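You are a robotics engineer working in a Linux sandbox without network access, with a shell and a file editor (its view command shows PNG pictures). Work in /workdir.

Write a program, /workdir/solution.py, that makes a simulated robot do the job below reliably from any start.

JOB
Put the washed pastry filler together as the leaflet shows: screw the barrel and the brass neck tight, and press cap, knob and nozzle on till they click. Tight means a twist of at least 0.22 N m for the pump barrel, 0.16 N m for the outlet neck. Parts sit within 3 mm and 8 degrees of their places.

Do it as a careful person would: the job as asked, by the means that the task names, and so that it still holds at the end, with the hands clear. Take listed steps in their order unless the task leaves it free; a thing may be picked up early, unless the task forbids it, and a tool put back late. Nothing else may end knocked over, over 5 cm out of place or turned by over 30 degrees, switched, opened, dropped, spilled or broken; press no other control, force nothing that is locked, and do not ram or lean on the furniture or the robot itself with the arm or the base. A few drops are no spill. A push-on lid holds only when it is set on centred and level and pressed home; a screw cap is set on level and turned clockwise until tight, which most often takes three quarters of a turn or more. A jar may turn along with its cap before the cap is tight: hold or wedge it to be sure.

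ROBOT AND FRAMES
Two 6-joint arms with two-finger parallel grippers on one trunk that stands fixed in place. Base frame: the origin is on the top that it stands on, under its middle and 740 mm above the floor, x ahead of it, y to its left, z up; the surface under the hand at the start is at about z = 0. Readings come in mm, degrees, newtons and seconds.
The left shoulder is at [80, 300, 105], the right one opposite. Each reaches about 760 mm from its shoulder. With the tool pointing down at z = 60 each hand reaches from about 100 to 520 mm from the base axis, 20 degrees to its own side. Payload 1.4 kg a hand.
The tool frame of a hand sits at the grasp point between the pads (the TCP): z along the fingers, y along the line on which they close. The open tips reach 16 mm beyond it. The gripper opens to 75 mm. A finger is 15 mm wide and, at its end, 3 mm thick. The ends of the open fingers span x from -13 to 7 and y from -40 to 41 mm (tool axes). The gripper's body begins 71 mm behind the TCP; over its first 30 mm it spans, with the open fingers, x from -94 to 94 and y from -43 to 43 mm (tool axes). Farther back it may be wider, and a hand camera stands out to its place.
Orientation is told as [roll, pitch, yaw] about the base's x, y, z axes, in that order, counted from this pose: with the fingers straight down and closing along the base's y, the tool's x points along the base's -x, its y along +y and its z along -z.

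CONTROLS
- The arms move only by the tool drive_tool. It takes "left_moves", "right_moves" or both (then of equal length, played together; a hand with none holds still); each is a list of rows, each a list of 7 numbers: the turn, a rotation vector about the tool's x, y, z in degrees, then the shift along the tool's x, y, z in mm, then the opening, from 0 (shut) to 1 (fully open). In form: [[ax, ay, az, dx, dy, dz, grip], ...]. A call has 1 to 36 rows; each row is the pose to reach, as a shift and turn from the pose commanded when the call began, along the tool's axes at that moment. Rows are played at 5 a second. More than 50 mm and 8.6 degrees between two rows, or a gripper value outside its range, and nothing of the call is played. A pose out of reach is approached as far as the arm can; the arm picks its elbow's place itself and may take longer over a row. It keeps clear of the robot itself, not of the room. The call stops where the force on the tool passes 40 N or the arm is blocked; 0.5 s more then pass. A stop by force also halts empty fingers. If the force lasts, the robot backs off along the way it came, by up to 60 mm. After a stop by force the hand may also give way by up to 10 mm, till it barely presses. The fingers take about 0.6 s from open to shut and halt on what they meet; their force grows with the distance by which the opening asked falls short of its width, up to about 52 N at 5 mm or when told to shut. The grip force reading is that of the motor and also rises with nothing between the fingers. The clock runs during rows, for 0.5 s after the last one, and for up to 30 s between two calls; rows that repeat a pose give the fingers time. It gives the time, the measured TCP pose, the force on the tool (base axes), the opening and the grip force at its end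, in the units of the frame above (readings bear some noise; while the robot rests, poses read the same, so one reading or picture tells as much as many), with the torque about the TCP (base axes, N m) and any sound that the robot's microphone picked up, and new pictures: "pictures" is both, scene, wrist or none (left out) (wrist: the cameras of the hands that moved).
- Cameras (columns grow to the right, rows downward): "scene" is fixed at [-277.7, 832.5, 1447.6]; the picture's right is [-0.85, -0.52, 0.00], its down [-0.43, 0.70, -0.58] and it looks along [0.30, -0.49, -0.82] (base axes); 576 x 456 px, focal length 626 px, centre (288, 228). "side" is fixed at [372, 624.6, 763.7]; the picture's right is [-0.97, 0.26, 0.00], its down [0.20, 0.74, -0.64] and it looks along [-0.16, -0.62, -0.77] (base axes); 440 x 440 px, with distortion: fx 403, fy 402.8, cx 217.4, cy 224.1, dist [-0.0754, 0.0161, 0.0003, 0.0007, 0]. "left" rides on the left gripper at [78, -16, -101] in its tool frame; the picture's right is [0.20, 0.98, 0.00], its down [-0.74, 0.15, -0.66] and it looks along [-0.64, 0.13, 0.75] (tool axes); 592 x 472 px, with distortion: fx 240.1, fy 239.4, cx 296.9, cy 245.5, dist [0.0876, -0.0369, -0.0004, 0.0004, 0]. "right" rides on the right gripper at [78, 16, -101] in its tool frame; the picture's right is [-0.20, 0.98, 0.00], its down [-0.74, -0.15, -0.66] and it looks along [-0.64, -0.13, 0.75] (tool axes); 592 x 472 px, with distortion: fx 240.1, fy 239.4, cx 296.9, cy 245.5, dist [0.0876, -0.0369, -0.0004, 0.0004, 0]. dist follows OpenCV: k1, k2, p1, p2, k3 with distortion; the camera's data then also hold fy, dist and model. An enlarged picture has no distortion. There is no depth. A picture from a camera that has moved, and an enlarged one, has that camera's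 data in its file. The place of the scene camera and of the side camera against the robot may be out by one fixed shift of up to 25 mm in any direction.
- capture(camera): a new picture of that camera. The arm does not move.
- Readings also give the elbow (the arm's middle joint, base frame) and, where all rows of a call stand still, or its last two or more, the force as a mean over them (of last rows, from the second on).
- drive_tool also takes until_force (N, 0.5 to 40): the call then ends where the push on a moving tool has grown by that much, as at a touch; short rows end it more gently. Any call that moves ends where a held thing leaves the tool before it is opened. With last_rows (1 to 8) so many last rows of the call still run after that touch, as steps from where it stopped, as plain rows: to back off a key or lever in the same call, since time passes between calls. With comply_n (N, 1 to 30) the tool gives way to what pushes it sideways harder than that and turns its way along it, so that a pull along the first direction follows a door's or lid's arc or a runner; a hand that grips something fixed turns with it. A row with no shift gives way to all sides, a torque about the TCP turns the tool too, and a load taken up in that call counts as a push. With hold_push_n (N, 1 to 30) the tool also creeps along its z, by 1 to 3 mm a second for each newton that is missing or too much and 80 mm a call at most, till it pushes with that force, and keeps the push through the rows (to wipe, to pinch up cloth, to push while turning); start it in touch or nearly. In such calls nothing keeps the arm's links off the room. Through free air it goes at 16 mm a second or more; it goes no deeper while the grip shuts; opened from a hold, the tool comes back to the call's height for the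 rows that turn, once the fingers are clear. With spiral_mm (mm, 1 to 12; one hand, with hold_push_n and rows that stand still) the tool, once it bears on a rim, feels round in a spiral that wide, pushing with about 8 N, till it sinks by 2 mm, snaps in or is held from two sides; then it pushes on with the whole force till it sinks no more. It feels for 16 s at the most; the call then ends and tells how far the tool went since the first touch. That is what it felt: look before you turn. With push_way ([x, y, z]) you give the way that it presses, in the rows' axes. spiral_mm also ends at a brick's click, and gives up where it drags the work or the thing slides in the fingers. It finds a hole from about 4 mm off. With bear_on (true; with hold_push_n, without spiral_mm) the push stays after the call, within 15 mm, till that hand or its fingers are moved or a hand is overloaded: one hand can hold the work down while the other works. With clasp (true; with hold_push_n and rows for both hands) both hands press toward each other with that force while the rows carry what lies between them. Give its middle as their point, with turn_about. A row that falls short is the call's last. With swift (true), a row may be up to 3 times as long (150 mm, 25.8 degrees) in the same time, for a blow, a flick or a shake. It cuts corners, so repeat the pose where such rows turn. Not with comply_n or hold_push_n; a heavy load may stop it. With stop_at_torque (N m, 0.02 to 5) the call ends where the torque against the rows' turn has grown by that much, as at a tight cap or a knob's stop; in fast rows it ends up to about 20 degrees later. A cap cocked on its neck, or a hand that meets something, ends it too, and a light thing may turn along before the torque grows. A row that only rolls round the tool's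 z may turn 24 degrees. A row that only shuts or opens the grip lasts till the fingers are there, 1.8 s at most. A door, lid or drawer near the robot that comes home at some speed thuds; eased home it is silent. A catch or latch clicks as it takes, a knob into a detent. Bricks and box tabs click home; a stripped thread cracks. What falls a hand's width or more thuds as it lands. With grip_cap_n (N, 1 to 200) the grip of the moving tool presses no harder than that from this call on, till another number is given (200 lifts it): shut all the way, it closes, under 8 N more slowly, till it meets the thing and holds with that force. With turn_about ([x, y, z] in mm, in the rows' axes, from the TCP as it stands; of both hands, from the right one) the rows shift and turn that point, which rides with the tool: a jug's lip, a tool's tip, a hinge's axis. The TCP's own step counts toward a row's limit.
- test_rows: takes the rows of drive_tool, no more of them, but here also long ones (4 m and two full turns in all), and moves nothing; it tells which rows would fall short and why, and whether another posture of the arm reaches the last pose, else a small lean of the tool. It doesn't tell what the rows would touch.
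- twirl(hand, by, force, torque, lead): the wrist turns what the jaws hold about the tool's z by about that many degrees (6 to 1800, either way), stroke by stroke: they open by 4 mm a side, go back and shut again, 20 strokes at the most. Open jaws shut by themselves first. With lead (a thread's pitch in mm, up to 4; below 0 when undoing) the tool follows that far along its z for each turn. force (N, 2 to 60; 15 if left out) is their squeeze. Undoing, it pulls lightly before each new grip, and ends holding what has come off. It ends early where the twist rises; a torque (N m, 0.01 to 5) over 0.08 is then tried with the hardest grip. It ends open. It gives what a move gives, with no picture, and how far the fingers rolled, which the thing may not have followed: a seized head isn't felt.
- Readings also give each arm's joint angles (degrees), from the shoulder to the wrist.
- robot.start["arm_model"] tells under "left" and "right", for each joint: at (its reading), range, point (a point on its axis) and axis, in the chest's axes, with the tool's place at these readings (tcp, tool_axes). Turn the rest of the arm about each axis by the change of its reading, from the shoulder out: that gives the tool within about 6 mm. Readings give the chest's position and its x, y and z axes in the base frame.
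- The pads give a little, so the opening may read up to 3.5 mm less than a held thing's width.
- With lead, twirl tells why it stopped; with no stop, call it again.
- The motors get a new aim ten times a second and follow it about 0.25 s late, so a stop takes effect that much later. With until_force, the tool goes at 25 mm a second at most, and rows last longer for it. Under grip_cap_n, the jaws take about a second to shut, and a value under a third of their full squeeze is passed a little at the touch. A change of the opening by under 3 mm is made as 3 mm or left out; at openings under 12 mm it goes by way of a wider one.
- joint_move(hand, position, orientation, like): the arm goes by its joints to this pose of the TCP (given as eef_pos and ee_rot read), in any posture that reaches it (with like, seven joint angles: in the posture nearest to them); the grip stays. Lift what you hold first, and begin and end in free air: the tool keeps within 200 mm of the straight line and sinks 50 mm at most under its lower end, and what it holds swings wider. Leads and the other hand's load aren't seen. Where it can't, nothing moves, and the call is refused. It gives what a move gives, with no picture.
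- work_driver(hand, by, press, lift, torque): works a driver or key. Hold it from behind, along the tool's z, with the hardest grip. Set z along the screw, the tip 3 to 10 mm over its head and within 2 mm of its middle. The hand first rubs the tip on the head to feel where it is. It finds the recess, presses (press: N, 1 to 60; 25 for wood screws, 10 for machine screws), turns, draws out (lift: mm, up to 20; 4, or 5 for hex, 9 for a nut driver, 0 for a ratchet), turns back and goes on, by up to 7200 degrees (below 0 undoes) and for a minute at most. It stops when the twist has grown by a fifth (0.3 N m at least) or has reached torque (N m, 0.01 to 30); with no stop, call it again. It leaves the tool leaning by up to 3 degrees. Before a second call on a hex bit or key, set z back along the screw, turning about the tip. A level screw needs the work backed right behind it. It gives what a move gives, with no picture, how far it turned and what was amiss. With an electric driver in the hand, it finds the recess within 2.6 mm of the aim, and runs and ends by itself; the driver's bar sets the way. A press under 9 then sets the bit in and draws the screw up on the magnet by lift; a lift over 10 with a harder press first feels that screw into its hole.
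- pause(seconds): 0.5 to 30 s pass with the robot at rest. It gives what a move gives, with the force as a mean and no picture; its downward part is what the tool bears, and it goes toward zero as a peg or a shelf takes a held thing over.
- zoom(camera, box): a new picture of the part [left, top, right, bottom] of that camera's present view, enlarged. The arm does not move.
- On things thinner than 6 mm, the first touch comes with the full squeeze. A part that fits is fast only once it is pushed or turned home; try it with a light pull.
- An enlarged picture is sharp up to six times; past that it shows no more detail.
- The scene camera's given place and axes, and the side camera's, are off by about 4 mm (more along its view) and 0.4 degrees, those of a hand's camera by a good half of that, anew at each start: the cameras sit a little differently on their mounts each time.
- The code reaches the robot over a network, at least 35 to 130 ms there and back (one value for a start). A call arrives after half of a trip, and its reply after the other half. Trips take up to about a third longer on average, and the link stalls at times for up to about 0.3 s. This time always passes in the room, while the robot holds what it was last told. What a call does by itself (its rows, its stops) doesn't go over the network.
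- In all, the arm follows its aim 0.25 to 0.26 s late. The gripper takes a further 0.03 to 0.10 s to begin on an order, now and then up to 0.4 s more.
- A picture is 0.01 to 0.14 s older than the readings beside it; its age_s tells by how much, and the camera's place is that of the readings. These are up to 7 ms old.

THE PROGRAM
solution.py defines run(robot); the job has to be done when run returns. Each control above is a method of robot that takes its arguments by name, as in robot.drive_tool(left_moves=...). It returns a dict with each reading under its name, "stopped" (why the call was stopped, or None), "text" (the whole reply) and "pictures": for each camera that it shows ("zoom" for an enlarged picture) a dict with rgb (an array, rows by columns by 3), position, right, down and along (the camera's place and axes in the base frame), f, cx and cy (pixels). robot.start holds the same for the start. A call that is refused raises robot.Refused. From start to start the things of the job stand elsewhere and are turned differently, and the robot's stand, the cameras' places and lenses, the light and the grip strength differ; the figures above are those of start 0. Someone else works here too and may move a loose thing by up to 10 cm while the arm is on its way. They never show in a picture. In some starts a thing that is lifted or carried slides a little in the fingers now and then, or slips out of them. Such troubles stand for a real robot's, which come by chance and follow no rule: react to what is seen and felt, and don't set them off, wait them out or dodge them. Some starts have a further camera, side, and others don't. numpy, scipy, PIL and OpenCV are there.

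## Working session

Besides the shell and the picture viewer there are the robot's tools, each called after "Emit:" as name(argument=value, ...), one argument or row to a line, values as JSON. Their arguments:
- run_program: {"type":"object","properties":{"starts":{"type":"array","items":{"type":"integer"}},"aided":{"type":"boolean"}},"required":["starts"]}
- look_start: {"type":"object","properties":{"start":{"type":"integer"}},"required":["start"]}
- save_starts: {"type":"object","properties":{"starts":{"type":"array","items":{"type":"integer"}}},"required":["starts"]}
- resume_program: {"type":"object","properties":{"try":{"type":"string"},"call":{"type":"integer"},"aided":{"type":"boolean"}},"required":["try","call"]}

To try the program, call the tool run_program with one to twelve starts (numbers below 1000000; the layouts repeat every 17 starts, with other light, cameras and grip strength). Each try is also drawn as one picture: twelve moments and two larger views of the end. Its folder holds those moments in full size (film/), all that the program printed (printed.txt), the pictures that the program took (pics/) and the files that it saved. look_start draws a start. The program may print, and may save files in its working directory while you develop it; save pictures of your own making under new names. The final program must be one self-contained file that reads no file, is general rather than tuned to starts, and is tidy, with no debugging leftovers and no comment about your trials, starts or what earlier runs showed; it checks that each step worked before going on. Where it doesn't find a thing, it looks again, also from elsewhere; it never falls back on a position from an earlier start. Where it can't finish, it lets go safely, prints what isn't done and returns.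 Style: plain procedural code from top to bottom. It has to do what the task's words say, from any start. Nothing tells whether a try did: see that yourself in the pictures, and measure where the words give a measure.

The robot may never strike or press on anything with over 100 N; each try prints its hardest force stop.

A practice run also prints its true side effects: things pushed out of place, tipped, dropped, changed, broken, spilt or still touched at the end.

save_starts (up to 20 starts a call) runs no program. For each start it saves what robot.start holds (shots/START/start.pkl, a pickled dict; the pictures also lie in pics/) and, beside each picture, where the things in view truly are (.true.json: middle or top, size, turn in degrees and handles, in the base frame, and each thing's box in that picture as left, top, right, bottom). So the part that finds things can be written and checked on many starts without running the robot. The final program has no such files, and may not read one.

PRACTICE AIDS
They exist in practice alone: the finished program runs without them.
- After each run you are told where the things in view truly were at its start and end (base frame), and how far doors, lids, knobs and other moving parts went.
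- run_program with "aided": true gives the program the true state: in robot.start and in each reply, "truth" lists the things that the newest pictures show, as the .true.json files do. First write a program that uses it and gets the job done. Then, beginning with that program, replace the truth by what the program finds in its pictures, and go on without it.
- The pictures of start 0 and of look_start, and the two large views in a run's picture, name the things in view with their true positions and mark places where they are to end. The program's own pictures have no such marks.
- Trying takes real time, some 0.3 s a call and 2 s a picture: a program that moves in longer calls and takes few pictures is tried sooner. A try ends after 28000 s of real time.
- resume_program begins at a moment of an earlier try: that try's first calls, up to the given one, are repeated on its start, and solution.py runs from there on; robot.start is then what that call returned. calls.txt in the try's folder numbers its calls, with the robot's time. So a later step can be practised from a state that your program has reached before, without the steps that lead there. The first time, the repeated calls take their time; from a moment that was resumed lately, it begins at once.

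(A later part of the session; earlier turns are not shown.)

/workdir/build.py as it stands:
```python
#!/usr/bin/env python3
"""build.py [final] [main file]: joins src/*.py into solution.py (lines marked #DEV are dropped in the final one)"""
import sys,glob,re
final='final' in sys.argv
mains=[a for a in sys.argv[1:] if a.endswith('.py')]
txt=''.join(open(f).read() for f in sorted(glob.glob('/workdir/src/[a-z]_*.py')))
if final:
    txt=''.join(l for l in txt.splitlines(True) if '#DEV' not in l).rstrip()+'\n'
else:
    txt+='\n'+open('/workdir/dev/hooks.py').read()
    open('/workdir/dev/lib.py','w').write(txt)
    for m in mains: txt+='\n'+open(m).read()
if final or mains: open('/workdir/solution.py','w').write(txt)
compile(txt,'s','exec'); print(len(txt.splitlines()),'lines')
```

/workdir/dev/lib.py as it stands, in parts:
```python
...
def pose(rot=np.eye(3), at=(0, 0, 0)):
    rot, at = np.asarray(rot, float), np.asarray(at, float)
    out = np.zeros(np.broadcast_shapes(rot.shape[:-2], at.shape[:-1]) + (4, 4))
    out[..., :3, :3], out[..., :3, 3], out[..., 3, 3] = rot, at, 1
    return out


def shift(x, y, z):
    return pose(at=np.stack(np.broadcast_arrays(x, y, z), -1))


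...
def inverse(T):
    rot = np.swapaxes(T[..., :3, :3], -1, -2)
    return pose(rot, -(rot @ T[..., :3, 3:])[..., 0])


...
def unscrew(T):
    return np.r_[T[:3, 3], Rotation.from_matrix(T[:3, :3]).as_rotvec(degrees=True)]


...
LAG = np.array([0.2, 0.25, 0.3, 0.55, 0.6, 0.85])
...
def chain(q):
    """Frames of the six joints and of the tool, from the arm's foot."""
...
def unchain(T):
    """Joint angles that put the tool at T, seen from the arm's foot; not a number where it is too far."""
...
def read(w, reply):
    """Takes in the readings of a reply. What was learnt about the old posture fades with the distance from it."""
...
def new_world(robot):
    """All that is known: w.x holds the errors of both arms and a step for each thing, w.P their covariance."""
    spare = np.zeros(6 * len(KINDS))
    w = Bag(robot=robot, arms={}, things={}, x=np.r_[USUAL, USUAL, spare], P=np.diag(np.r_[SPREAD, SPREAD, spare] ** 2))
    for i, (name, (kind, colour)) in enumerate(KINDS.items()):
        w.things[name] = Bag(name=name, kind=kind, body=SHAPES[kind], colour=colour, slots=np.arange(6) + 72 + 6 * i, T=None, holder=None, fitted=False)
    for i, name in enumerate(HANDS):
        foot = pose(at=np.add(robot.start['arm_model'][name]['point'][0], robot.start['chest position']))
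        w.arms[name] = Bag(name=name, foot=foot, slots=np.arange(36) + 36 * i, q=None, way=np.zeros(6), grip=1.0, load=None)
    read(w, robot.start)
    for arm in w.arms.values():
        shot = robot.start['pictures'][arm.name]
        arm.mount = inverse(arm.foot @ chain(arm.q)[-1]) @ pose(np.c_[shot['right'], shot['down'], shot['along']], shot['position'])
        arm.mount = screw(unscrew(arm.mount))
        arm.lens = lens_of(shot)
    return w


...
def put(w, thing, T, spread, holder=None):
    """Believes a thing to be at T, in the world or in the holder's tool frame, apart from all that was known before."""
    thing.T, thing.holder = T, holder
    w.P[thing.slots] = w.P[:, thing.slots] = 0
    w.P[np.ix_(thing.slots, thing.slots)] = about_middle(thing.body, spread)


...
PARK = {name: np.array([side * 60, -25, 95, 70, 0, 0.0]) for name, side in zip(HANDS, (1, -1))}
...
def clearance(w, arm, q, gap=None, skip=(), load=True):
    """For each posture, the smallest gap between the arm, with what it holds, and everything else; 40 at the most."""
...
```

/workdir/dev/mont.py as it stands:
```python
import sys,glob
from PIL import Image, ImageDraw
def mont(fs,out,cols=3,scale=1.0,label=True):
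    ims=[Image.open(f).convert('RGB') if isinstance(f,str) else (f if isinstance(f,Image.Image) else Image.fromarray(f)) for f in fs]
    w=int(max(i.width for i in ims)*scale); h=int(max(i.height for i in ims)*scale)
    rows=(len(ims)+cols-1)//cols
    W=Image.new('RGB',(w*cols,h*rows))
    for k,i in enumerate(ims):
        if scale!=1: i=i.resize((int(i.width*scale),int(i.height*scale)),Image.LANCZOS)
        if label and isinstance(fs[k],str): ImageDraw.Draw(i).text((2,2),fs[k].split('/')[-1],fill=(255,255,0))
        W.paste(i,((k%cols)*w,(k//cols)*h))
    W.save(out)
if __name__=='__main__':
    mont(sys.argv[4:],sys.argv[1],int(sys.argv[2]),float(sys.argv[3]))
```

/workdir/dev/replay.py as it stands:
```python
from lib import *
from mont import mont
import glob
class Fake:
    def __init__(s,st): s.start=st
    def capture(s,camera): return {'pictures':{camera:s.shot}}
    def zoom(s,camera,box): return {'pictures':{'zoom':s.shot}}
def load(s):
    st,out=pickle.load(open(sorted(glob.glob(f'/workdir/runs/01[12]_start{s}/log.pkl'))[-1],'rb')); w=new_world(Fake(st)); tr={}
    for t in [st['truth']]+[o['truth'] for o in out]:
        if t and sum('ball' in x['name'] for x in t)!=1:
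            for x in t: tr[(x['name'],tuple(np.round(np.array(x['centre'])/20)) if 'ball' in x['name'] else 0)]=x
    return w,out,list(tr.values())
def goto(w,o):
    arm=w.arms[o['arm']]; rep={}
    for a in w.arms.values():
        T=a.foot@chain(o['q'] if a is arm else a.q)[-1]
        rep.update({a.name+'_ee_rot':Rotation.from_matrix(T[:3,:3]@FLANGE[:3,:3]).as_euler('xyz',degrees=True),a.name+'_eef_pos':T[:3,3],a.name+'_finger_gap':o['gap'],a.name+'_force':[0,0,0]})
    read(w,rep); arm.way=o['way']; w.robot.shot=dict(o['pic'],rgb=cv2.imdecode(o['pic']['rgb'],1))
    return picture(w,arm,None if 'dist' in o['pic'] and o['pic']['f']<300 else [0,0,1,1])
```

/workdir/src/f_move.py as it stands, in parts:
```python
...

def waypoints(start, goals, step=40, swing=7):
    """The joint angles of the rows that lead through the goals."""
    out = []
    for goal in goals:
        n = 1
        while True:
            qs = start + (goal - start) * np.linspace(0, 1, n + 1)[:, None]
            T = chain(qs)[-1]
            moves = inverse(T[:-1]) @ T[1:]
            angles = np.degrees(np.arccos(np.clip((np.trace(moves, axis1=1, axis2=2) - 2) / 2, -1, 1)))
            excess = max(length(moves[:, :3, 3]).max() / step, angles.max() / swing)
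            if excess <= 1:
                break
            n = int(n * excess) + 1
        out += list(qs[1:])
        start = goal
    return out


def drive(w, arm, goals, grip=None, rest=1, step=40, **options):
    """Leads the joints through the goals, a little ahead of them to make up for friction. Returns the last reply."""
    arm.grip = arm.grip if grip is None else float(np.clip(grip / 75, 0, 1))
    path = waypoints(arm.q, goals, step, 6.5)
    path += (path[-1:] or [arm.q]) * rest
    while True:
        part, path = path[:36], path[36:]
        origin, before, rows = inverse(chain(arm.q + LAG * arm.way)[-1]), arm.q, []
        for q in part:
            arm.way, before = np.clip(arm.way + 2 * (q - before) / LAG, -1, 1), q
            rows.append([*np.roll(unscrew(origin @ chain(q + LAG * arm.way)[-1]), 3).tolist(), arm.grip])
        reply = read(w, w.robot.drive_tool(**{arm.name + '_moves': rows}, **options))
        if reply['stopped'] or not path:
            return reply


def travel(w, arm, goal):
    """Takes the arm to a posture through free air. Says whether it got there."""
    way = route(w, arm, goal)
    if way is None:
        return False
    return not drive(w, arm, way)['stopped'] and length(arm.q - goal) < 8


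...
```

Emit:
run_program(
  starts=[4,5,6,7,8,9,10,11,12,14,15,16],
  aided=true,
)

```text
start 4: the program crashed; ended at 20 s after 17 calls; force stops 0; side effects: none; picture: runs/012_start4/film.png
truly, at the start (base frame, mm): valve ball middle [253.0, 219.0, 27.0], turned -88.0 degrees; valve cage middle [168.0, 253.0, 10.0], turned 91.0 degrees; hopper middle [407.0, 259.0, 56.0], turned -88.0 degrees; hopper cover middle [322.0, 336.0, 27.0], turned -88.0 degrees; gasket middle [312.0, 231.0, 23.0], turned -88.0 degrees; piston middle [323.0, -322.0, 70.0], turned -96.0 degrees; drip collar middle [254.0, -373.0, 15.0], turned 99.0 degrees; pump barrel middle [407.0, -245.0, 31.0], turned 66.0 degrees; barrel cap middle [255.0, -250.0, 20.0], turned 90.0 degrees; plunger knob middle [370.0, -335.0, 25.0], turned 91.0 degrees; outlet neck middle [448.0, -103.0, 15.0], turned 97.0 degrees; nozzle middle [286.0, -126.0, 9.0], turned 81.0 degrees; hopper board middle [335.0, 292.0, 12.0], turned -88.0 degrees; pump board middle [340.0, -255.0, 11.0], turned -90.0 degrees; pastry filler base middle [345.0, 15.0, 25.0], turned -90.0 degrees; filler leaflet middle [601.0, 22.0, 133.0], turned -88.0 degrees
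truly, at the end (base frame, mm): valve ball middle [253.0, 219.0, 27.0], turned -88.0 degrees; valve ball middle [251.0, 269.0, 27.0], turned -88.0 degrees; valve cage middle [168.0, 253.0, 10.0], turned 91.0 degrees; hopper middle [407.0, 259.0, 56.0], turned -88.0 degrees; hopper cover middle [322.0, 336.0, 27.0], turned -88.0 degrees; gasket middle [312.0, 231.0, 23.0], turned -88.0 degrees; piston middle [323.0, -322.0, 70.0], turned -96.0 degrees; drip collar middle [254.0, -373.0, 15.0], turned 99.0 degrees; pump barrel middle [407.0, -245.0, 31.0], turned 66.0 degrees; barrel cap middle [255.0, -250.0, 20.0], turned 90.0 degrees; plunger knob middle [370.0, -335.0, 25.0], turned 91.0 degrees; outlet neck middle [448.0, -103.0, 15.0], turned 97.0 degrees; nozzle middle [286.0, -126.0, 9.0], turned 81.0 degrees; hopper board middle [335.0, 292.0, 12.0], turned -88.0 degrees; pump board middle [340.0, -255.0, 11.0], turned -90.0 degrees
Traceback (most recent call last):
  File "solution.py", line 779, in run
    if not len(qs) or not travel(w,arm,qs[0]): print('no view',h,x,y,len(qs)); continue
                          ~~~~~~^^^^^^^^^^^^^
  File "solution.py", line 709, in travel
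    return not drive(w, arm, way)['stopped'] and length(arm.q - goal) < 8
               ~~~~~^^^^^^^^^^^^^
  File "solution.py", line 699, in drive
    reply = read(w, w.robot.drive_tool(**{arm.name + '_moves': rows}, **options))
                    ~~~~~~~~~~~~~~~~~~^^^^^^^^^^^^^^^^^^^^^^^^^^^^^^^^^^^^^^^^^^
Refused: row 1 steps farther than a row can; nothing moved

start 5: the program ran to its end; ended at 84 s after 69 calls; force stops 0; side effects: none; picture: runs/012_start5/film.png
truly, at the start (base frame, mm): valve ball middle [274.0, 389.0, 27.0], turned -80.0 degrees; valve ball middle [265.0, 438.0, 27.0], turned -80.0 degrees; valve cage middle [177.0, 496.0, 23.0], turned 87.0 degrees; hopper middle [427.0, 407.0, 56.0], turned -167.0 degrees; hopper cover middle [383.0, 554.0, 27.0], turned 165.0 degrees; gasket middle [332.0, 409.0, 23.0], turned -80.0 degrees; piston middle [444.0, -67.0, 70.0], turned -133.0 degrees; drip collar middle [135.0, -84.0, 7.0], turned -1.0 degrees; pump barrel middle [410.0, -5.0, 50.0], turned 90.0 degrees; barrel cap middle [181.0, -166.0, 8.0], turned -179.0 degrees; plunger knob middle [403.0, -132.0, 25.0], turned 66.0 degrees; outlet neck middle [441.0, 71.0, 16.0], turned -155.0 degrees; nozzle middle [333.0, -94.0, 22.0], turned -51.0 degrees; pastry filler base middle [345.0, 215.0, 25.0], turned -90.0 degrees; filler leaflet middle [600.0, 207.0, 133.0], turned -90.0 degrees; hopper board middle [345.0, 473.0, 12.0], turned -80.0 degrees
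truly, at the end (base frame, mm): valve ball middle [274.0, 389.0, 27.0], turned -80.0 degrees; valve ball middle [265.0, 438.0, 27.0], turned -80.0 degrees; valve cage middle [177.0, 496.0, 23.0], turned 87.0 degrees; hopper middle [427.0, 407.0, 56.0], turned -167.0 degrees; hopper cover middle [383.0, 554.0, 27.0], turned 165.0 degrees; gasket middle [332.0, 409.0, 23.0], turned -80.0 degrees; piston middle [444.0, -67.0, 70.0], turned -133.0 degrees; drip collar middle [135.0, -84.0, 7.0], turned -1.0 degrees; pump barrel middle [410.0, -5.0, 50.0], turned 90.0 degrees; barrel cap middle [181.0, -166.0, 8.0], turned -179.0 degrees; plunger knob middle [403.0, -132.0, 25.0], turned 66.0 degrees; outlet neck middle [441.0, 71.0, 16.0], turned -155.0 degrees; nozzle middle [333.0, -94.0, 22.0], turned -51.0 degrees; pump board middle [340.0, -55.0, 11.0], turned -90.0 degrees; pastry filler base middle [345.0, 215.0, 25.0], turned -90.0 degrees; hopper board middle [345.0, 473.0, 12.0], turned -80.0 degrees
no view left 150 -110 0

start 6: the program ran to its end; ended at 76 s after 67 calls; force stops 0; side effects: none; picture: runs/012_start6/film.png
truly, at the start (base frame, mm): valve ball middle [247.0, 125.0, 27.0], turned -95.0 degrees; valve ball middle [251.0, 174.0, 27.0], turned -95.0 degrees; valve cage middle [223.0, 286.0, 35.0], turned 155.0 degrees; hopper middle [446.0, 189.0, 56.0], turned 82.0 degrees; hopper cover middle [329.0, 233.0, 27.0], turned -95.0 degrees; gasket middle [308.0, 130.0, 23.0], turned -95.0 degrees; piston middle [332.0, -422.0, 70.0], turned 150.0 degrees; drip collar middle [200.0, -446.0, 13.0], turned -41.0 degrees; pump barrel middle [410.0, -305.0, 50.0], turned 90.0 degrees; barrel cap middle [181.0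, -359.0, 8.0], turned 159.0 degrees; plunger knob middle [159.0, -259.0, 13.0], turned -168.0 degrees; outlet neck middle [453.0, -383.0, 27.0], turned 152.0 degrees; nozzle middle [275.0, -288.0, 21.0], turned 172.0 degrees; hopper board middle [338.0, 187.0, 12.0], turned -95.0 degrees; pump board middle [340.0, -355.0, 11.0], turned -90.0 degrees; pastry filler base middle [345.0, -85.0, 25.0], turned -90.0 degrees
truly, at the end (base frame, mm): valve ball middle [247.0, 125.0, 27.0], turned -95.0 degrees; valve ball middle [251.0, 174.0, 27.0], turned -95.0 degrees; valve cage middle [223.0, 286.0, 35.0], turned 155.0 degrees; hopper middle [446.0, 189.0, 56.0], turned 82.0 degrees; hopper cover middle [329.0, 233.0, 27.0], turned -95.0 degrees; gasket middle [308.0, 130.0, 23.0], turned -95.0 degrees; piston middle [332.0, -422.0, 70.0], turned 150.0 degrees; drip collar middle [200.0, -446.0, 13.0], turned -41.0 degrees; pump barrel middle [410.0, -305.0, 50.0], turned 90.0 degrees; barrel cap middle [181.0, -359.0, 8.0], turned 159.0 degrees; plunger knob middle [159.0, -259.0, 13.0], turned -168.0 degrees; outlet neck middle [453.0, -383.0, 27.0], turned 152.0 degrees; nozzle middle [275.0, -288.0, 21.0], turned 172.0 degrees; pump board middle [340.0, -355.0, 11.0], turned -90.0 degrees; pastry filler base middle [345.0, -85.0, 25.0], turned -90.0 degrees; hopper board middle [338.0, 187.0, 12.0], turned -95.0 degrees
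no view hopper 0
no view right 150 -110 0

start 7: the program ran to its end; ended at 69 s after 62 calls; force stops 0; side effects: none; picture: runs/012_start7/film.png
truly, at the start (base frame, mm): valve ball middle [247.0, 277.0, 27.0], turned -102.0 degrees; valve ball middle [257.0, 326.0, 27.0], turned -102.0 degrees; valve cage middle [236.0, 390.0, 35.0], turned 177.0 degrees; hopper middle [425.0, 250.0, 56.0], turned -167.0 degrees; hopper cover middle [342.0, 374.0, 27.0], turned -102.0 degrees; gasket middle [307.0, 274.0, 23.0], turned -102.0 degrees; piston middle [349.0, -261.0, 70.0], turned -40.0 degrees; drip collar middle [186.0, -321.0, 7.0], turned 26.0 degrees; pump barrel middle [457.0, -252.0, 32.0], turned 60.0 degrees; barrel cap middle [163.0, -227.0, 8.0], turned -103.0 degrees; plunger knob middle [239.0, -117.0, 25.0], turned -79.0 degrees; outlet neck middle [385.0, -182.0, 28.0], turned 88.0 degrees; nozzle middle [403.0, -112.0, 22.0], turned 165.0 degrees; hopper board middle [344.0, 327.0, 12.0], turned -102.0 degrees; pump board middle [350.0, -201.0, 11.0], turned -91.0 degrees; pastry filler base middle [345.0, 65.0, 25.0], turned -90.0 degrees
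truly, at the end (base frame, mm): valve ball middle [247.0, 277.0, 27.0], turned -102.0 degrees; valve ball middle [257.0, 326.0, 27.0], turned -102.0 degrees; valve cage middle [236.0, 390.0, 35.0], turned 177.0 degrees; hopper middle [425.0, 250.0, 56.0], turned -167.0 degrees; hopper cover middle [342.0, 374.0, 27.0], turned -102.0 degrees; gasket middle [307.0, 274.0, 23.0], turned -102.0 degrees; piston middle [349.0, -261.0, 70.0], turned -40.0 degrees; drip collar middle [186.0, -321.0, 7.0], turned 26.0 degrees; pump barrel middle [457.0, -252.0, 32.0], turned 60.0 degrees; barrel cap middle [163.0, -227.0, 8.0], turned -103.0 degrees; plunger knob middle [239.0, -117.0, 25.0], turned -79.0 degrees; outlet neck middle [385.0, -182.0, 28.0], turned 88.0 degrees; nozzle middle [403.0, -112.0, 22.0], turned 165.0 degrees; pump board middle [350.0, -201.0, 11.0], turned -91.0 degrees; pastry filler base middle [345.0, 65.0, 25.0], turned -90.0 degrees; filler leaflet middle [609.0, 56.0, 133.0], turned -90.0 degrees
no view left 270 0 0
no view hopper 0

start 8: the program ran to its end; ended at 76 s after 67 calls; force stops 0; side effects: none; picture: runs/012_start8/film.png
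truly, at the start (base frame, mm): valve ball middle [243.0, 219.0, 27.0], turned -98.0 degrees; valve ball middle [250.0, 269.0, 27.0], turned -98.0 degrees; valve cage middle [159.0, 245.0, 23.0], turned 59.0 degrees; hopper middle [437.0, 306.0, 56.0], turned -114.0 degrees; hopper cover middle [331.0, 323.0, 27.0], turned -98.0 degrees; gasket middle [304.0, 221.0, 23.0], turned -98.0 degrees; piston middle [381.0, -308.0, 70.0], turned -46.0 degrees; drip collar middle [220.0, -363.0, 15.0], turned 140.0 degrees; pump barrel middle [435.0, -158.0, 31.0], turned -135.0 degrees; barrel cap middle [255.0, -250.0, 20.0], turned 90.0 degrees; plunger knob middle [160.0, -187.0, 13.0], turned 14.0 degrees; outlet neck middle [302.0, -182.0, 28.0], turned 8.0 degrees; nozzle middle [343.0, -140.0, 10.0], turned -23.0 degrees; hopper board middle [337.0, 277.0, 12.0], turned -98.0 degrees; pump board middle [340.0, -255.0, 11.0], turned -90.0 degrees; pastry filler base middle [345.0, 15.0, 25.0], turned -90.0 degrees
truly, at the end (base frame, mm): valve ball middle [243.0, 219.0, 27.0], turned -98.0 degrees; valve ball middle [250.0, 269.0, 27.0], turned -98.0 degrees; valve cage middle [159.0, 245.0, 23.0], turned 59.0 degrees; hopper middle [437.0, 306.0, 56.0], turned -114.0 degrees; hopper cover middle [331.0, 323.0, 27.0], turned -98.0 degrees; gasket middle [304.0, 221.0, 23.0], turned -98.0 degrees; piston middle [381.0, -308.0, 70.0], turned -46.0 degrees; drip collar middle [220.0, -363.0, 15.0], turned 140.0 degrees; pump barrel middle [435.0, -158.0, 31.0], turned -135.0 degrees; barrel cap middle [255.0, -250.0, 20.0], turned 90.0 degrees; plunger knob middle [160.0, -187.0, 13.0], turned 14.0 degrees; outlet neck middle [302.0, -182.0, 28.0], turned 8.0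 degrees; nozzle middle [343.0, -140.0, 10.0], turned -23.0 degrees; pump board middle [340.0, -255.0, 11.0], turned -90.0 degrees; pastry filler base middle [345.0, 15.0, 25.0], turned -90.0 degrees; hopper board middle [337.0, 277.0, 12.0], turned -98.0 degrees
no view left 350 -110 0
no view hopper 0

start 9: the program ran to its end; ended at 72 s after 61 calls; force stops 0; side effects: none; picture: runs/012_start9/film.png
truly, at the start (base frame, mm): valve ball middle [255.0, 160.0, 27.0], turned -90.0 degrees; valve ball middle [255.0, 210.0, 27.0], turned -90.0 degrees; valve cage middle [194.0, 250.0, 23.0], turned 111.0 degrees; hopper middle [410.0, 195.0, 56.0], turned -90.0 degrees; hopper cover middle [437.0, 306.0, 27.0], turned -111.0 degrees; gasket middle [315.0, 170.0, 23.0], turned -90.0 degrees; piston middle [478.0, -110.0, 10.0], turned 172.0 degrees; drip collar middle [262.0, -413.0, 18.0], turned -180.0 degrees; pump barrel middle [450.0, -317.0, 32.0], turned 165.0 degrees; barrel cap middle [236.0, -343.0, 20.0], turned 0.0 degrees; plunger knob middle [359.0, -383.0, 25.0], turned 136.0 degrees; outlet neck middle [423.0, -383.0, 27.0], turned -73.0 degrees; nozzle middle [256.0, -216.0, 21.0], turned 74.0 degrees; pump board middle [340.0, -305.0, 11.0], turned -90.0 degrees; hopper board middle [340.0, 230.0, 12.0], turned -90.0 degrees; pastry filler base middle [345.0, -35.0, 25.0], turned -90.0 degrees
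truly, at the end (base frame, mm): valve ball middle [255.0, 160.0, 27.0], turned -90.0 degrees; valve ball middle [255.0, 210.0, 27.0], turned -90.0 degrees; valve cage middle [194.0, 250.0, 23.0], turned 111.0 degrees; hopper middle [410.0, 195.0, 56.0], turned -90.0 degrees; hopper cover middle [437.0, 306.0, 27.0], turned -111.0 degrees; gasket middle [315.0, 170.0, 23.0], turned -90.0 degrees; piston middle [478.0, -110.0, 10.0], turned 172.0 degrees; drip collar middle [262.0, -413.0, 18.0], turned -180.0 degrees; pump barrel middle [450.0, -317.0, 32.0], turned 165.0 degrees; barrel cap middle [236.0, -343.0, 20.0], turned 0.0 degrees; plunger knob middle [359.0, -383.0, 25.0], turned 136.0 degrees; outlet neck middle [423.0, -383.0, 27.0], turned -73.0 degrees; nozzle middle [256.0, -216.0, 21.0], turned 74.0 degrees; pump board middle [340.0, -305.0, 11.0], turned -90.0 degrees; pastry filler base middle [345.0, -35.0, 25.0], turned -90.0 degrees; hopper board middle [340.0, 230.0, 12.0], turned -90.0 degrees
no view left 350 -110 0
no view left 350 90 0
no view hopper 0
no view right 350 -110 0
no view right 350 90 0

start 10: the program ran to its end; ended at 69 s after 56 calls; force stops 0; side effects: none; picture: runs/012_start10/film.png
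truly, at the start (base frame, mm): valve ball middle [268.0, 306.0, 27.0], turned -89.0 degrees; valve ball middle [268.0, 356.0, 27.0], turned -89.0 degrees; valve cage middle [203.0, 499.0, 10.0], turned -117.0 degrees; hopper middle [423.0, 342.0, 56.0], turned -89.0 degrees; hopper cover middle [429.0, 445.0, 27.0], turned 20.0 degrees; gasket middle [328.0, 317.0, 23.0], turned -89.0 degrees; piston middle [299.0, -118.0, 70.0], turned 55.0 degrees; drip collar middle [289.0, -244.0, 19.0], turned -96.0 degrees; pump barrel middle [410.0, -105.0, 50.0], turned 90.0 degrees; barrel cap middle [163.0, -166.0, 8.0], turned -100.0 degrees; plunger knob middle [259.0, -54.0, 25.0], turned -105.0 degrees; outlet neck middle [353.0, -164.0, 28.0], turned 125.0 degrees; nozzle middle [439.0, -30.0, 9.0], turned 97.0 degrees; hopper board middle [353.0, 377.0, 12.0], turned -89.0 degrees; pump board middle [340.0, -155.0, 11.0], turned -90.0 degrees; pastry filler base middle [345.0, 115.0, 25.0], turned -90.0 degrees
truly, at the end (base frame, mm): valve ball middle [268.0, 306.0, 27.0], turned -89.0 degrees; valve ball middle [268.0, 356.0, 27.0], turned -89.0 degrees; valve cage middle [203.0, 499.0, 10.0], turned -117.0 degrees; hopper middle [423.0, 342.0, 56.0], turned -89.0 degrees; hopper cover middle [429.0, 445.0, 27.0], turned 20.0 degrees; gasket middle [328.0, 317.0, 23.0], turned -89.0 degrees; piston middle [299.0, -118.0, 70.0], turned 55.0 degrees; drip collar middle [289.0, -244.0, 19.0], turned -96.0 degrees; pump barrel middle [410.0, -105.0, 50.0], turned 90.0 degrees; barrel cap middle [163.0, -166.0, 8.0], turned -100.0 degrees; plunger knob middle [259.0, -54.0, 25.0], turned -105.0 degrees; outlet neck middle [353.0, -164.0, 28.0], turned 125.0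 degrees; nozzle middle [439.0, -30.0, 9.0], turned 97.0 degrees; pump board middle [340.0, -155.0, 11.0], turned -90.0 degrees; pastry filler base middle [345.0, 115.0, 25.0], turned -90.0 degrees; hopper board middle [353.0, 377.0, 12.0], turned -89.0 degrees
no view left 350 90 0
no view hopper 0
no view right 270 0 0
no view right 350 -110 0
no view nozzle 0

start 11: the program ran to its end; ended at 78 s after 65 calls; force stops 0; side effects: none; picture: runs/012_start11/film.png
truly, at the start (base frame, mm): valve ball middle [255.0, 210.0, 27.0], turned -90.0 degrees; valve ball middle [255.0, 260.0, 27.0], turned -90.0 degrees; valve cage middle [289.0, 443.0, 10.0], turned -14.0 degrees; hopper middle [410.0, 245.0, 56.0], turned -90.0 degrees; hopper cover middle [391.0, 363.0, 27.0], turned -81.0 degrees; gasket middle [315.0, 220.0, 23.0], turned -90.0 degrees; piston middle [400.0, -334.0, 70.0], turned 127.0 degrees; drip collar middle [162.0, -356.0, 7.0], turned -130.0 degrees; pump barrel middle [333.0, -312.0, 32.0], turned -116.0 degrees; barrel cap middle [255.0, -250.0, 20.0], turned 90.0 degrees; plunger knob middle [354.0, -170.0, 25.0], turned -135.0 degrees; outlet neck middle [223.0, -128.0, 16.0], turned 157.0 degrees; nozzle middle [454.0, -256.0, 21.0], turned 60.0 degrees; hopper board middle [340.0, 280.0, 12.0], turned -90.0 degrees; pump board middle [340.0, -255.0, 11.0], turned -90.0 degrees; pastry filler base middle [345.0, 15.0, 25.0], turned -90.0 degrees
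truly, at the end (base frame, mm): valve ball middle [255.0, 210.0, 27.0], turned -90.0 degrees; valve ball middle [255.0, 260.0, 27.0], turned -90.0 degrees; valve cage middle [289.0, 443.0, 10.0], turned -14.0 degrees; hopper middle [410.0, 245.0, 56.0], turned -90.0 degrees; hopper cover middle [391.0, 363.0, 27.0], turned -81.0 degrees; gasket middle [315.0, 220.0, 23.0], turned -90.0 degrees; piston middle [400.0, -334.0, 70.0], turned 127.0 degrees; drip collar middle [162.0, -356.0, 7.0], turned -130.0 degrees; pump barrel middle [333.0, -312.0, 32.0], turned -116.0 degrees; barrel cap middle [255.0, -250.0, 20.0], turned 90.0 degrees; plunger knob middle [354.0, -170.0, 25.0], turned -135.0 degrees; outlet neck middle [223.0, -128.0, 16.0], turned 157.0 degrees; nozzle middle [454.0, -256.0, 21.0], turned 60.0 degrees; pump board middle [340.0, -255.0, 11.0], turned -90.0 degrees; pastry filler base middle [345.0, 15.0, 25.0], turned -90.0 degrees; filler leaflet middle [600.0, 11.0, 133.0], turned -90.0 degrees
no view left 350 -110 0
no view hopper 0
no view right 350 -110 0

start 12: the program ran to its end; ended at 87 s after 66 calls; force stops 0; side effects: none; picture: runs/012_start12/film.png
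truly, at the start (base frame, mm): valve ball middle [234.0, 415.0, 27.0], turned -93.0 degrees; valve ball middle [236.0, 465.0, 27.0], turned -93.0 degrees; valve cage middle [246.0, 558.0, 35.0], turned 163.0 degrees; hopper middle [418.0, 409.0, 56.0], turned -121.0 degrees; hopper cover middle [401.0, 552.0, 27.0], turned -42.0 degrees; gasket middle [294.0, 422.0, 23.0], turned -93.0 degrees; piston middle [416.0, 132.0, 10.0], turned 174.0 degrees; drip collar middle [123.0, -142.0, 7.0], turned 163.0 degrees; pump barrel middle [409.0, -130.0, 31.0], turned 48.0 degrees; barrel cap middle [169.0, -60.0, 8.0], turned -85.0 degrees; plunger knob middle [261.0, 45.0, 25.0], turned -103.0 degrees; outlet neck middle [320.0, -117.0, 27.0], turned -14.0 degrees; nozzle middle [232.0, -36.0, 25.0], turned 138.0 degrees; pastry filler base middle [345.0, 215.0, 25.0], turned -90.0 degrees; filler leaflet middle [601.0, 236.0, 133.0], turned -88.0 degrees; hopper board middle [322.0, 480.0, 12.0], turned -93.0 degrees
truly, at the end (base frame, mm): valve ball middle [234.0, 415.0, 27.0], turned -93.0 degrees; valve ball middle [236.0, 465.0, 27.0], turned -93.0 degrees; valve cage middle [246.0, 558.0, 35.0], turned 163.0 degrees; hopper middle [418.0, 409.0, 56.0], turned -121.0 degrees; hopper cover middle [401.0, 552.0, 27.0], turned -42.0 degrees; gasket middle [294.0, 422.0, 23.0], turned -93.0 degrees; piston middle [416.0, 132.0, 10.0], turned 174.0 degrees; drip collar middle [123.0, -142.0, 7.0], turned 163.0 degrees; pump barrel middle [409.0, -130.0, 31.0], turned 48.0 degrees; barrel cap middle [169.0, -60.0, 8.0], turned -85.0 degrees; plunger knob middle [261.0, 45.0, 25.0], turned -103.0 degrees; outlet neck middle [320.0, -117.0, 27.0], turned -14.0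 degrees; nozzle middle [232.0, -36.0, 25.0], turned 138.0 degrees; pump board middle [340.0, -55.0, 11.0], turned -90.0 degrees; pastry filler base middle [345.0, 215.0, 25.0], turned -90.0 degrees; hopper board middle [322.0, 480.0, 12.0], turned -93.0 degrees
no view left 350 90 0
no view left 150 -110 1
no view right 350 90 0

start 14: the program crashed; ended at 69 s after 62 calls; force stops 0; side effects: none; picture: runs/012_start14/film.png
truly, at the start (base frame, mm): valve ball middle [167.0, -25.0, 27.0], turned -44.0 degrees; valve ball middle [131.0, 10.0, 27.0], turned -44.0 degrees; valve cage middle [21.0, 96.0, 23.0], turned -15.0 degrees; hopper middle [192.0, 208.0, 56.0], turned -163.0 degrees; hopper cover middle [136.0, 108.0, 27.0], turned -44.0 degrees; gasket middle [202.0, 25.0, 23.0], turned -44.0 degrees; piston middle [621.0, -301.0, 70.0], turned 5.0 degrees; drip collar middle [460.0, -553.0, 7.0], turned -168.0 degrees; pump barrel middle [578.0, -142.0, 31.0], turned 119.0 degrees; barrel cap middle [438.0, -415.0, 8.0], turned -95.0 degrees; plunger knob middle [407.0, -350.0, 16.0], turned 137.0 degrees; outlet neck middle [505.0, -219.0, 27.0], turned 48.0 degrees; nozzle middle [569.0, -272.0, 21.0], turned 84.0 degrees; pump board middle [562.0, -293.0, 11.0], turned -45.0 degrees; pastry filler base middle [375.0, -99.0, 25.0], turned -45.0 degrees; hopper board middle [176.0, 85.0, 12.0], turned -44.0 degrees
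truly, at the end (base frame, mm): valve ball middle [167.0, -25.0, 27.0], turned -44.0 degrees; valve ball middle [131.0, 10.0, 27.0], turned -44.0 degrees; valve cage middle [21.0, 96.0, 23.0], turned -15.0 degrees; hopper middle [203.0, 128.0, 45.0], turned -168.0 degrees; hopper cover middle [136.0, 108.0, 27.0], turned -44.0 degrees; gasket middle [202.0, 25.0, 23.0], turned -44.0 degrees; piston middle [621.0, -301.0, 70.0], turned 5.0 degrees; drip collar middle [460.0, -553.0, 7.0], turned -168.0 degrees; pump barrel middle [578.0, -142.0, 31.0], turned 119.0 degrees; barrel cap middle [438.0, -415.0, 8.0], turned -95.0 degrees; plunger knob middle [407.0, -350.0, 16.0], turned 137.0 degrees; outlet neck middle [505.0, -219.0, 27.0], turned 48.0 degrees; nozzle middle [569.0, -272.0, 21.0], turned 84.0 degrees; pump board middle [562.0, -293.0, 11.0], turned -45.0 degrees; pastry filler base middle [375.0, -99.0, 25.0], turned -45.0 degrees; filler leaflet middle [582.0, 65.0, 133.0], turned -45.0 degrees
no view cage 24
no view hopper 0
Traceback (most recent call last):
  File "solution.py", line 787, in run
    if not len(qs) or not travel(w,arm,qs[0]): print('no view',n,len(qs)); continue
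                          ~~~~~~^^^^^^^^^^^^^
  File "solution.py", line 709, in travel
    return not drive(w, arm, way)['stopped'] and length(arm.q - goal) < 8
               ~~~~~^^^^^^^^^^^^^
  File "solution.py", line 699, in drive
    reply = read(w, w.robot.drive_tool(**{arm.name + '_moves': rows}, **options))
                    ~~~~~~~~~~~~~~~~~~^^^^^^^^^^^^^^^^^^^^^^^^^^^^^^^^^^^^^^^^^^
Refused: row 3 steps farther than a row can; nothing moved

start 15: the program crashed; ended at 32 s after 25 calls; force stops 0; side effects: none; picture: runs/012_start15/film.png
truly, at the start (base frame, mm): valve cage middle [309.0, 418.0, 23.0], turned -26.0 degrees; hopper middle [422.0, 198.0, 56.0], turned -98.0 degrees; hopper cover middle [324.0, 311.0, 27.0], turned -89.0 degrees; gasket middle [313.0, 206.0, 23.0], turned -89.0 degrees; piston middle [432.0, -313.0, 70.0], turned 162.0 degrees; drip collar middle [154.0, -360.0, 7.0], turned 13.0 degrees; pump barrel middle [441.0, -178.0, 31.0], turned -150.0 degrees; barrel cap middle [161.0, -255.0, 8.0], turned -100.0 degrees; plunger knob middle [352.0, -321.0, 25.0], turned 74.0 degrees; outlet neck middle [260.0, -211.0, 27.0], turned 92.0 degrees; nozzle middle [319.0, -133.0, 16.0], turned 87.0 degrees; hopper board middle [337.0, 267.0, 12.0], turned -89.0 degrees; pump board middle [340.0, -255.0, 11.0], turned -90.0 degrees; pastry filler base middle [345.0, 15.0, 25.0], turned -90.0 degrees; filler leaflet middle [605.0, 32.0, 133.0], turned -88.0 degrees
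truly, at the end (base frame, mm): valve ball middle [253.0, 195.0, 27.0], turned -89.0 degrees; valve ball middle [252.0, 245.0, 27.0], turned -89.0 degrees; valve cage middle [309.0, 418.0, 23.0], turned -26.0 degrees; hopper middle [422.0, 198.0, 56.0], turned -98.0 degrees; hopper cover middle [324.0, 311.0, 27.0], turned -89.0 degrees; gasket middle [313.0, 206.0, 23.0], turned -89.0 degrees; piston middle [432.0, -313.0, 70.0], turned 162.0 degrees; drip collar middle [154.0, -360.0, 7.0], turned 13.0 degrees; pump barrel middle [441.0, -178.0, 31.0], turned -150.0 degrees; barrel cap middle [161.0, -255.0, 8.0], turned -100.0 degrees; plunger knob middle [352.0, -321.0, 25.0], turned 74.0 degrees; outlet neck middle [260.0, -211.0, 27.0], turned 92.0 degrees; nozzle middle [319.0, -133.0, 16.0], turned 87.0 degrees; hopper board middle [337.0, 267.0, 12.0], turned -89.0 degrees; pastry filler base middle [345.0, 15.0, 25.0], turned -90.0 degrees; pump board middle [340.0, -255.0, 11.0], turned -90.0 degrees
no view left 270 0 0
Traceback (most recent call last):
  File "solution.py", line 779, in run
    if not len(qs) or not travel(w,arm,qs[0]): print('no view',h,x,y,len(qs)); continue
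                          ~~~~~~^^^^^^^^^^^^^
  File "solution.py", line 709, in travel
    return not drive(w, arm, way)['stopped'] and length(arm.q - goal) < 8
               ~~~~~^^^^^^^^^^^^^
  File "solution.py", line 699, in drive
    reply = read(w, w.robot.drive_tool(**{arm.name + '_moves': rows}, **options))
                    ~~~~~~~~~~~~~~~~~~^^^^^^^^^^^^^^^^^^^^^^^^^^^^^^^^^^^^^^^^^^
Refused: row 1 steps farther than a row can; nothing moved

start 16: the program crashed; ended at 75 s after 66 calls; force stops 0; side effects: none; picture: runs/012_start16/film.png
truly, at the start (base frame, mm): valve ball middle [264.0, 32.0, 27.0], turned -91.0 degrees; valve ball middle [265.0, 82.0, 27.0], turned -91.0 degrees; valve cage middle [192.0, 123.0, 23.0], turned -2.0 degrees; hopper middle [440.0, 105.0, 56.0], turned 177.0 degrees; hopper cover middle [339.0, 146.0, 27.0], turned -91.0 degrees; gasket middle [324.0, 41.0, 23.0], turned -91.0 degrees; piston middle [399.0, -467.0, 70.0], turned -47.0 degrees; drip collar middle [99.0, -581.0, 7.0], turned -38.0 degrees; pump barrel middle [362.0, -334.0, 20.0], turned 90.0 degrees; barrel cap middle [169.0, -480.0, 8.0], turned 136.0 degrees; plunger knob middle [300.0, -404.0, 25.0], turned -100.0 degrees; outlet neck middle [351.0, -551.0, 27.0], turned 129.0 degrees; nozzle middle [453.0, -453.0, 22.0], turned 70.0 degrees; pastry filler base middle [345.0, -185.0, 25.0], turned -90.0 degrees; pump board middle [352.0, -477.0, 11.0], turned -93.0 degrees; filler leaflet middle [602.0, -186.0, 133.0], turned -91.0 degrees
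truly, at the end (base frame, mm): valve ball middle [264.0, 32.0, 27.0], turned -91.0 degrees; valve ball middle [265.0, 82.0, 27.0], turned -91.0 degrees; valve cage middle [192.0, 123.0, 23.0], turned -2.0 degrees; hopper middle [440.0, 105.0, 56.0], turned 177.0 degrees; hopper cover middle [339.0, 146.0, 27.0], turned -91.0 degrees; gasket middle [324.0, 41.0, 23.0], turned -91.0 degrees; piston middle [399.0, -467.0, 70.0], turned -47.0 degrees; drip collar middle [99.0, -581.0, 7.0], turned -38.0 degrees; pump barrel middle [362.0, -334.0, 20.0], turned 90.0 degrees; barrel cap middle [169.0, -480.0, 8.0], turned 136.0 degrees; plunger knob middle [300.0, -404.0, 25.0], turned -100.0 degrees; outlet neck middle [351.0, -551.0, 27.0], turned 129.0 degrees; nozzle middle [453.0, -453.0, 22.0], turned 70.0 degrees; pump board middle [352.0, -477.0, 11.0], turned -93.0 degrees; pastry filler base middle [345.0, -185.0, 25.0], turned -90.0 degrees; filler leaflet middle [602.0, -186.0, 133.0], turned -91.0 degrees
no view left -150 0 0
no view right 150 -110 0
Traceback (most recent call last):
  File "solution.py", line 787, in run
    if not len(qs) or not travel(w,arm,qs[0]): print('no view',n,len(qs)); continue
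                          ~~~~~~^^^^^^^^^^^^^
  File "solution.py", line 709, in travel
    return not drive(w, arm, way)['stopped'] and length(arm.q - goal) < 8
               ~~~~~^^^^^^^^^^^^^
  File "solution.py", line 699, in drive
    reply = read(w, w.robot.drive_tool(**{arm.name + '_moves': rows}, **options))
                    ~~~~~~~~~~~~~~~~~~^^^^^^^^^^^^^^^^^^^^^^^^^^^^^^^^^^^^^^^^^^
Refused: row 5 steps farther than a row can; nothing moved
```

```bash
cd /workdir; ls runs/012_start14 runs/012_start14/film; python3 - <<'E'
s=open('/workdir/src/f_move.py').read()
i=s.index("    path = waypoints(arm.q, goals, step, 6.5)"); j=s.index("def travel")
s=s[:i]+'''    start, before, aims = arm.q + LAG * arm.way, arm.q, []
    for goal in goals:
        arm.way, before = np.clip(arm.way + 2 * (goal - before) / LAG, -1, 1), goal
        aims.append(goal + LAG * arm.way)
    path = waypoints(start, aims, step)
    path += (path[-1:] or [start]) * rest
    for i in range(0, len(path), 36):
        origin = inverse(chain(path[i - 1] if i else start)[-1])
        rows = [[*np.roll(unscrew(origin @ T), 3).tolist(), arm.grip] for T in chain(np.array(path[i:i + 36]))[-1]]
        reply = read(w, w.robot.drive_tool(**{arm.name + '_moves': rows}, **options))
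        if reply['stopped']:
            break
    return reply


'''+s[j:]
s=s.replace("swing=7)","swing=8)")
open('/workdir/src/f_move.py','w').write(s)
E
python3 dev/mont.py /tmp/a.png 4 0.6 $(ls runs/012_start14/film/* | head -12); grep -n "" runs/012_start14/calls.txt | cut -c1-100 | sed -n '1,4p;28,36p'
```

```text
runs/012_start14:
calls.txt
film
film.png
pics
printed.txt
solution.py

runs/012_start14/film:
00_0s.png
01_6s.png
02_11s.png
03_23s.png
04_29s.png
05_35s.png
06_42s.png
07_47s.png
08_52s.png
09_64s.png
10_69s.png
11_69s.png
1:1 1.4 s drive_tool
2:2 3.5 s drive_tool
3:3 3.6 s capture
4:4 5.7 s drive_tool
28:28 32.5 s drive_tool
29:29 32.5 s zoom
30:30 34.6 s drive_tool
31:31 34.7 s zoom
32:32 37.0 s drive_tool
33:33 37.0 s capture
34:34 37.1 s zoom
35:35 38.6 s drive_tool
36:36 38.6 s zoom
```

View /tmp/a.png

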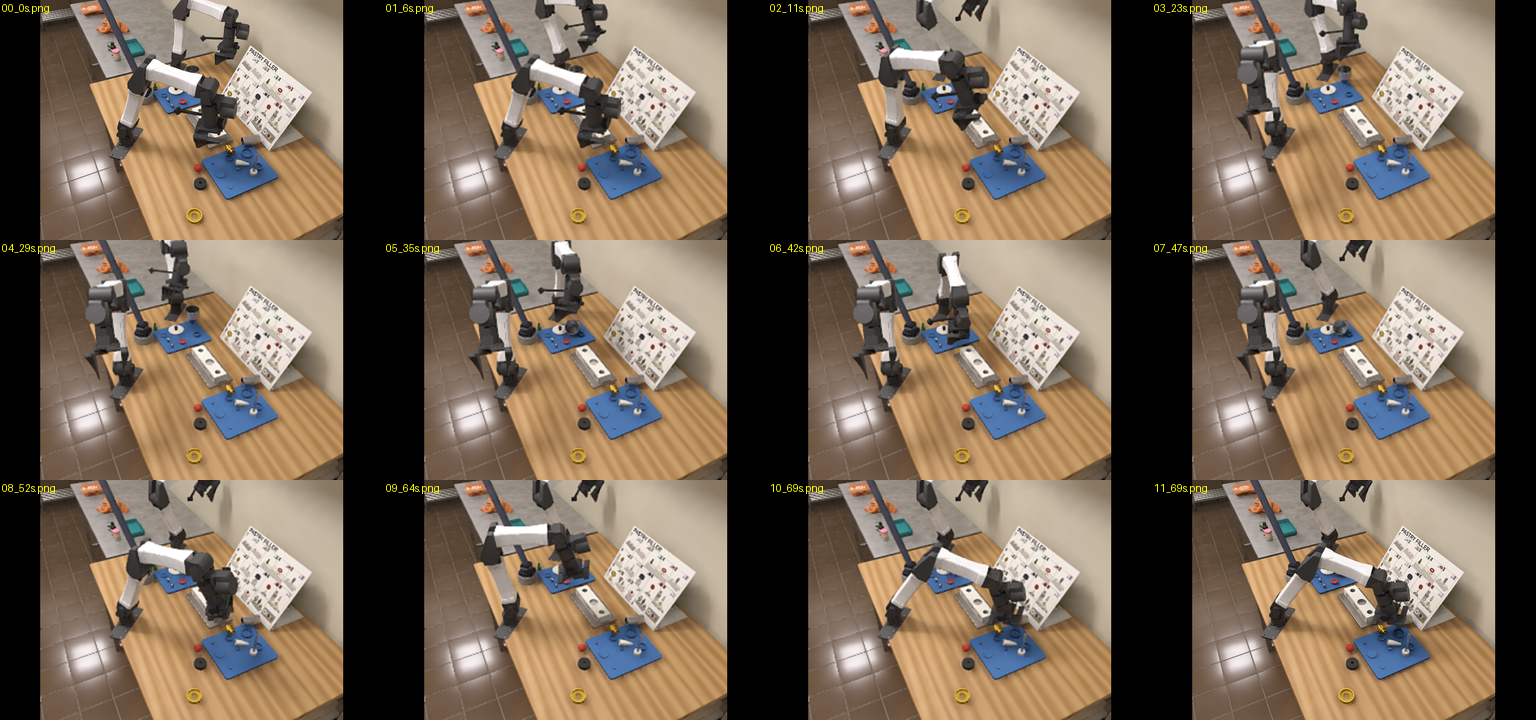

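```bash
cd /workdir; ls runs/012_start14/pics | head -40 | tr '\n' ' '; sed -n '18,32p' runs/012_start14/calls.txt | tr '\n' ';'; cat > /tmp/t3.py <<'E'
import sys; sys.path.insert(0,'/workdir/dev')
from replay import *
import json
st=pickle.load(open('/workdir/shots/14/start.pkl','rb')); w=new_world(Fake(st)); arm=w.arms['left']; w.arms['right'].q=PARK['right']
put(w,w.things['hopper'],shift(192,208,12),[1]*6); prev=None; fs=[]
for f in sorted(glob.glob('/workdir/runs/012_start14/pics/*.json'))[6:22]:
    p=json.load(open(f))
    if 'position' not in p: continue
    T=pose(np.c_[p['right'],p['down'],p['along']],p['position'])@inverse(arm.mount); q=unchain(inverse(arm.foot)@T)
    print(f[-16:],q,T[:3,3],clearance(w,arm,q[None]),prev is not None and clearance(w,arm,np.array(waypoints(prev,[q],8))).min()); prev=q
E
python3 build.py; python3 /tmp/t3.py
```

```text
000_left.json 000_left.png 000_right.json 000_right.png 000_scene.json 000_scene.png 000_side.json 000_side.png 003_left.json 003_left.png 006_left.json 006_left.png 008_left.json 008_left.png 013_right.json 013_right.png 015_right.json 015_right.png 018_right.json 018_right.png 022_left.json 022_left.png 023_zoom.json 023_zoom.png 024_zoom.json 024_zoom.png 026_zoom.json 026_zoom.png 030_zoom.json 030_zoom.png 032_zoom.json 032_zoom.png 034_zoom.json 034_zoom.png 037_zoom.json 037_zoom.png 039_left.json 039_left.png 040_zoom.json 040_zoom.png 18 23.0 s capture;19 23.1 s zoom;20 23.2 s zoom;21 25.0 s drive_tool;22 25.1 s zoom;23 26.9 s drive_tool;24 28.7 s drive_tool;25 28.7 s zoom;26 30.6 s drive_tool;27 30.6 s zoom;28 32.5 s drive_tool;29 32.5 s zoom;30 34.6 s drive_tool;31 34.7 s zoom;32 37.0 s drive_tool;752 lines
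cs/008_left.json [ 24.29 -21.6  101.83  85.04   0.35  -0.13] [217.78 370.   207.65] [40.] FalseTraceback (most recent call last):
  File "/tmp/t3.py", line 10, in <module>
    print(f[-16:],q,T[:3,3],clearance(w,arm,q[None]),prev is not None and clearance(w,arm,np.array(waypoints(prev,[q],8))).min()); prev=q
                                                                                                   ~~~~~~~~~^^^^^^^^^^^^
  File "/workdir/dev/lib.py", line 682, in waypoints
    n = int(n * excess) + 1
        ~~~^^^^^^^^^^^^
ValueError: cannot convert float NaN to integer
```

```bash
cd /workdir; sed -i "s/if 'position' not in p: continue/if 'position' not in p or 'right.' in f: continue/" /tmp/t3.py; python3 /tmp/t3.py; python3 dev/mont.py /tmp/a.png 4 0.55 runs/012_start14/pics/0{30,32,34,37}_zoom.png
```

```text
cs/008_left.json [ 24.29 -21.6  101.83  85.04   0.35  -0.13] [217.78 370.   207.65] [40.] False
cs/022_left.json [-25.51 -24.57 107.99  84.26  16.01 -58.41] [179.87 152.05 209.58] [40.] 40.0
cs/023_zoom.json [-25.51 -24.57 107.98  84.27  16.01 -58.48] [179.89 152.02 209.65] [40.] 40.0
cs/024_zoom.json [-25.53 -24.57 107.98  84.27  16.01 -58.53] [179.87 151.95 209.64] [40.] 40.0
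cs/026_zoom.json [-25.71 -24.57 108.14  84.21  16.07 -58.91] [179.35 151.28 209.16] [40.] 40.0
cs/030_zoom.json [-56.83 -30.   112.22  84.63  16.49 -62.01] [ 73.09 125.61 205.06] [40.] 40.0
cs/032_zoom.json [-15.18 -20.57 111.33  85.06   4.33 -35.43] [199.26 222.84 169.12] [40.] 40.0
cs/034_zoom.json [-26.06   7.75  78.64  81.27   8.85 -61.09] [324.2   99.93 210.45] [40.] 40.0
cs/037_zoom.json [-58.3   15.62  68.27  84.56   9.35 -63.51] [190.75 -37.05 214.22] [40.] 40.0
cs/039_left.json [-40.08  24.78  60.22  74.92  10.02 -90.56] [356.94 -44.32 209.94] [40.] 40.0
cs/040_zoom.json [-40.12  24.75  60.25  74.84  10.02 -90.69] [356.93 -44.68 210.12] [40.] 40.0
cs/042_zoom.json [ -49.31   31.05   48.22   66.85   -0.16 -110.53] [ 376.32 -130.34  244.84] [40.] 40.0
cs/045_zoom.json [-57.47  25.01  83.36  77.83   2.91 -79.11] [204.22 -22.05  88.47] [40.] 40.0
```

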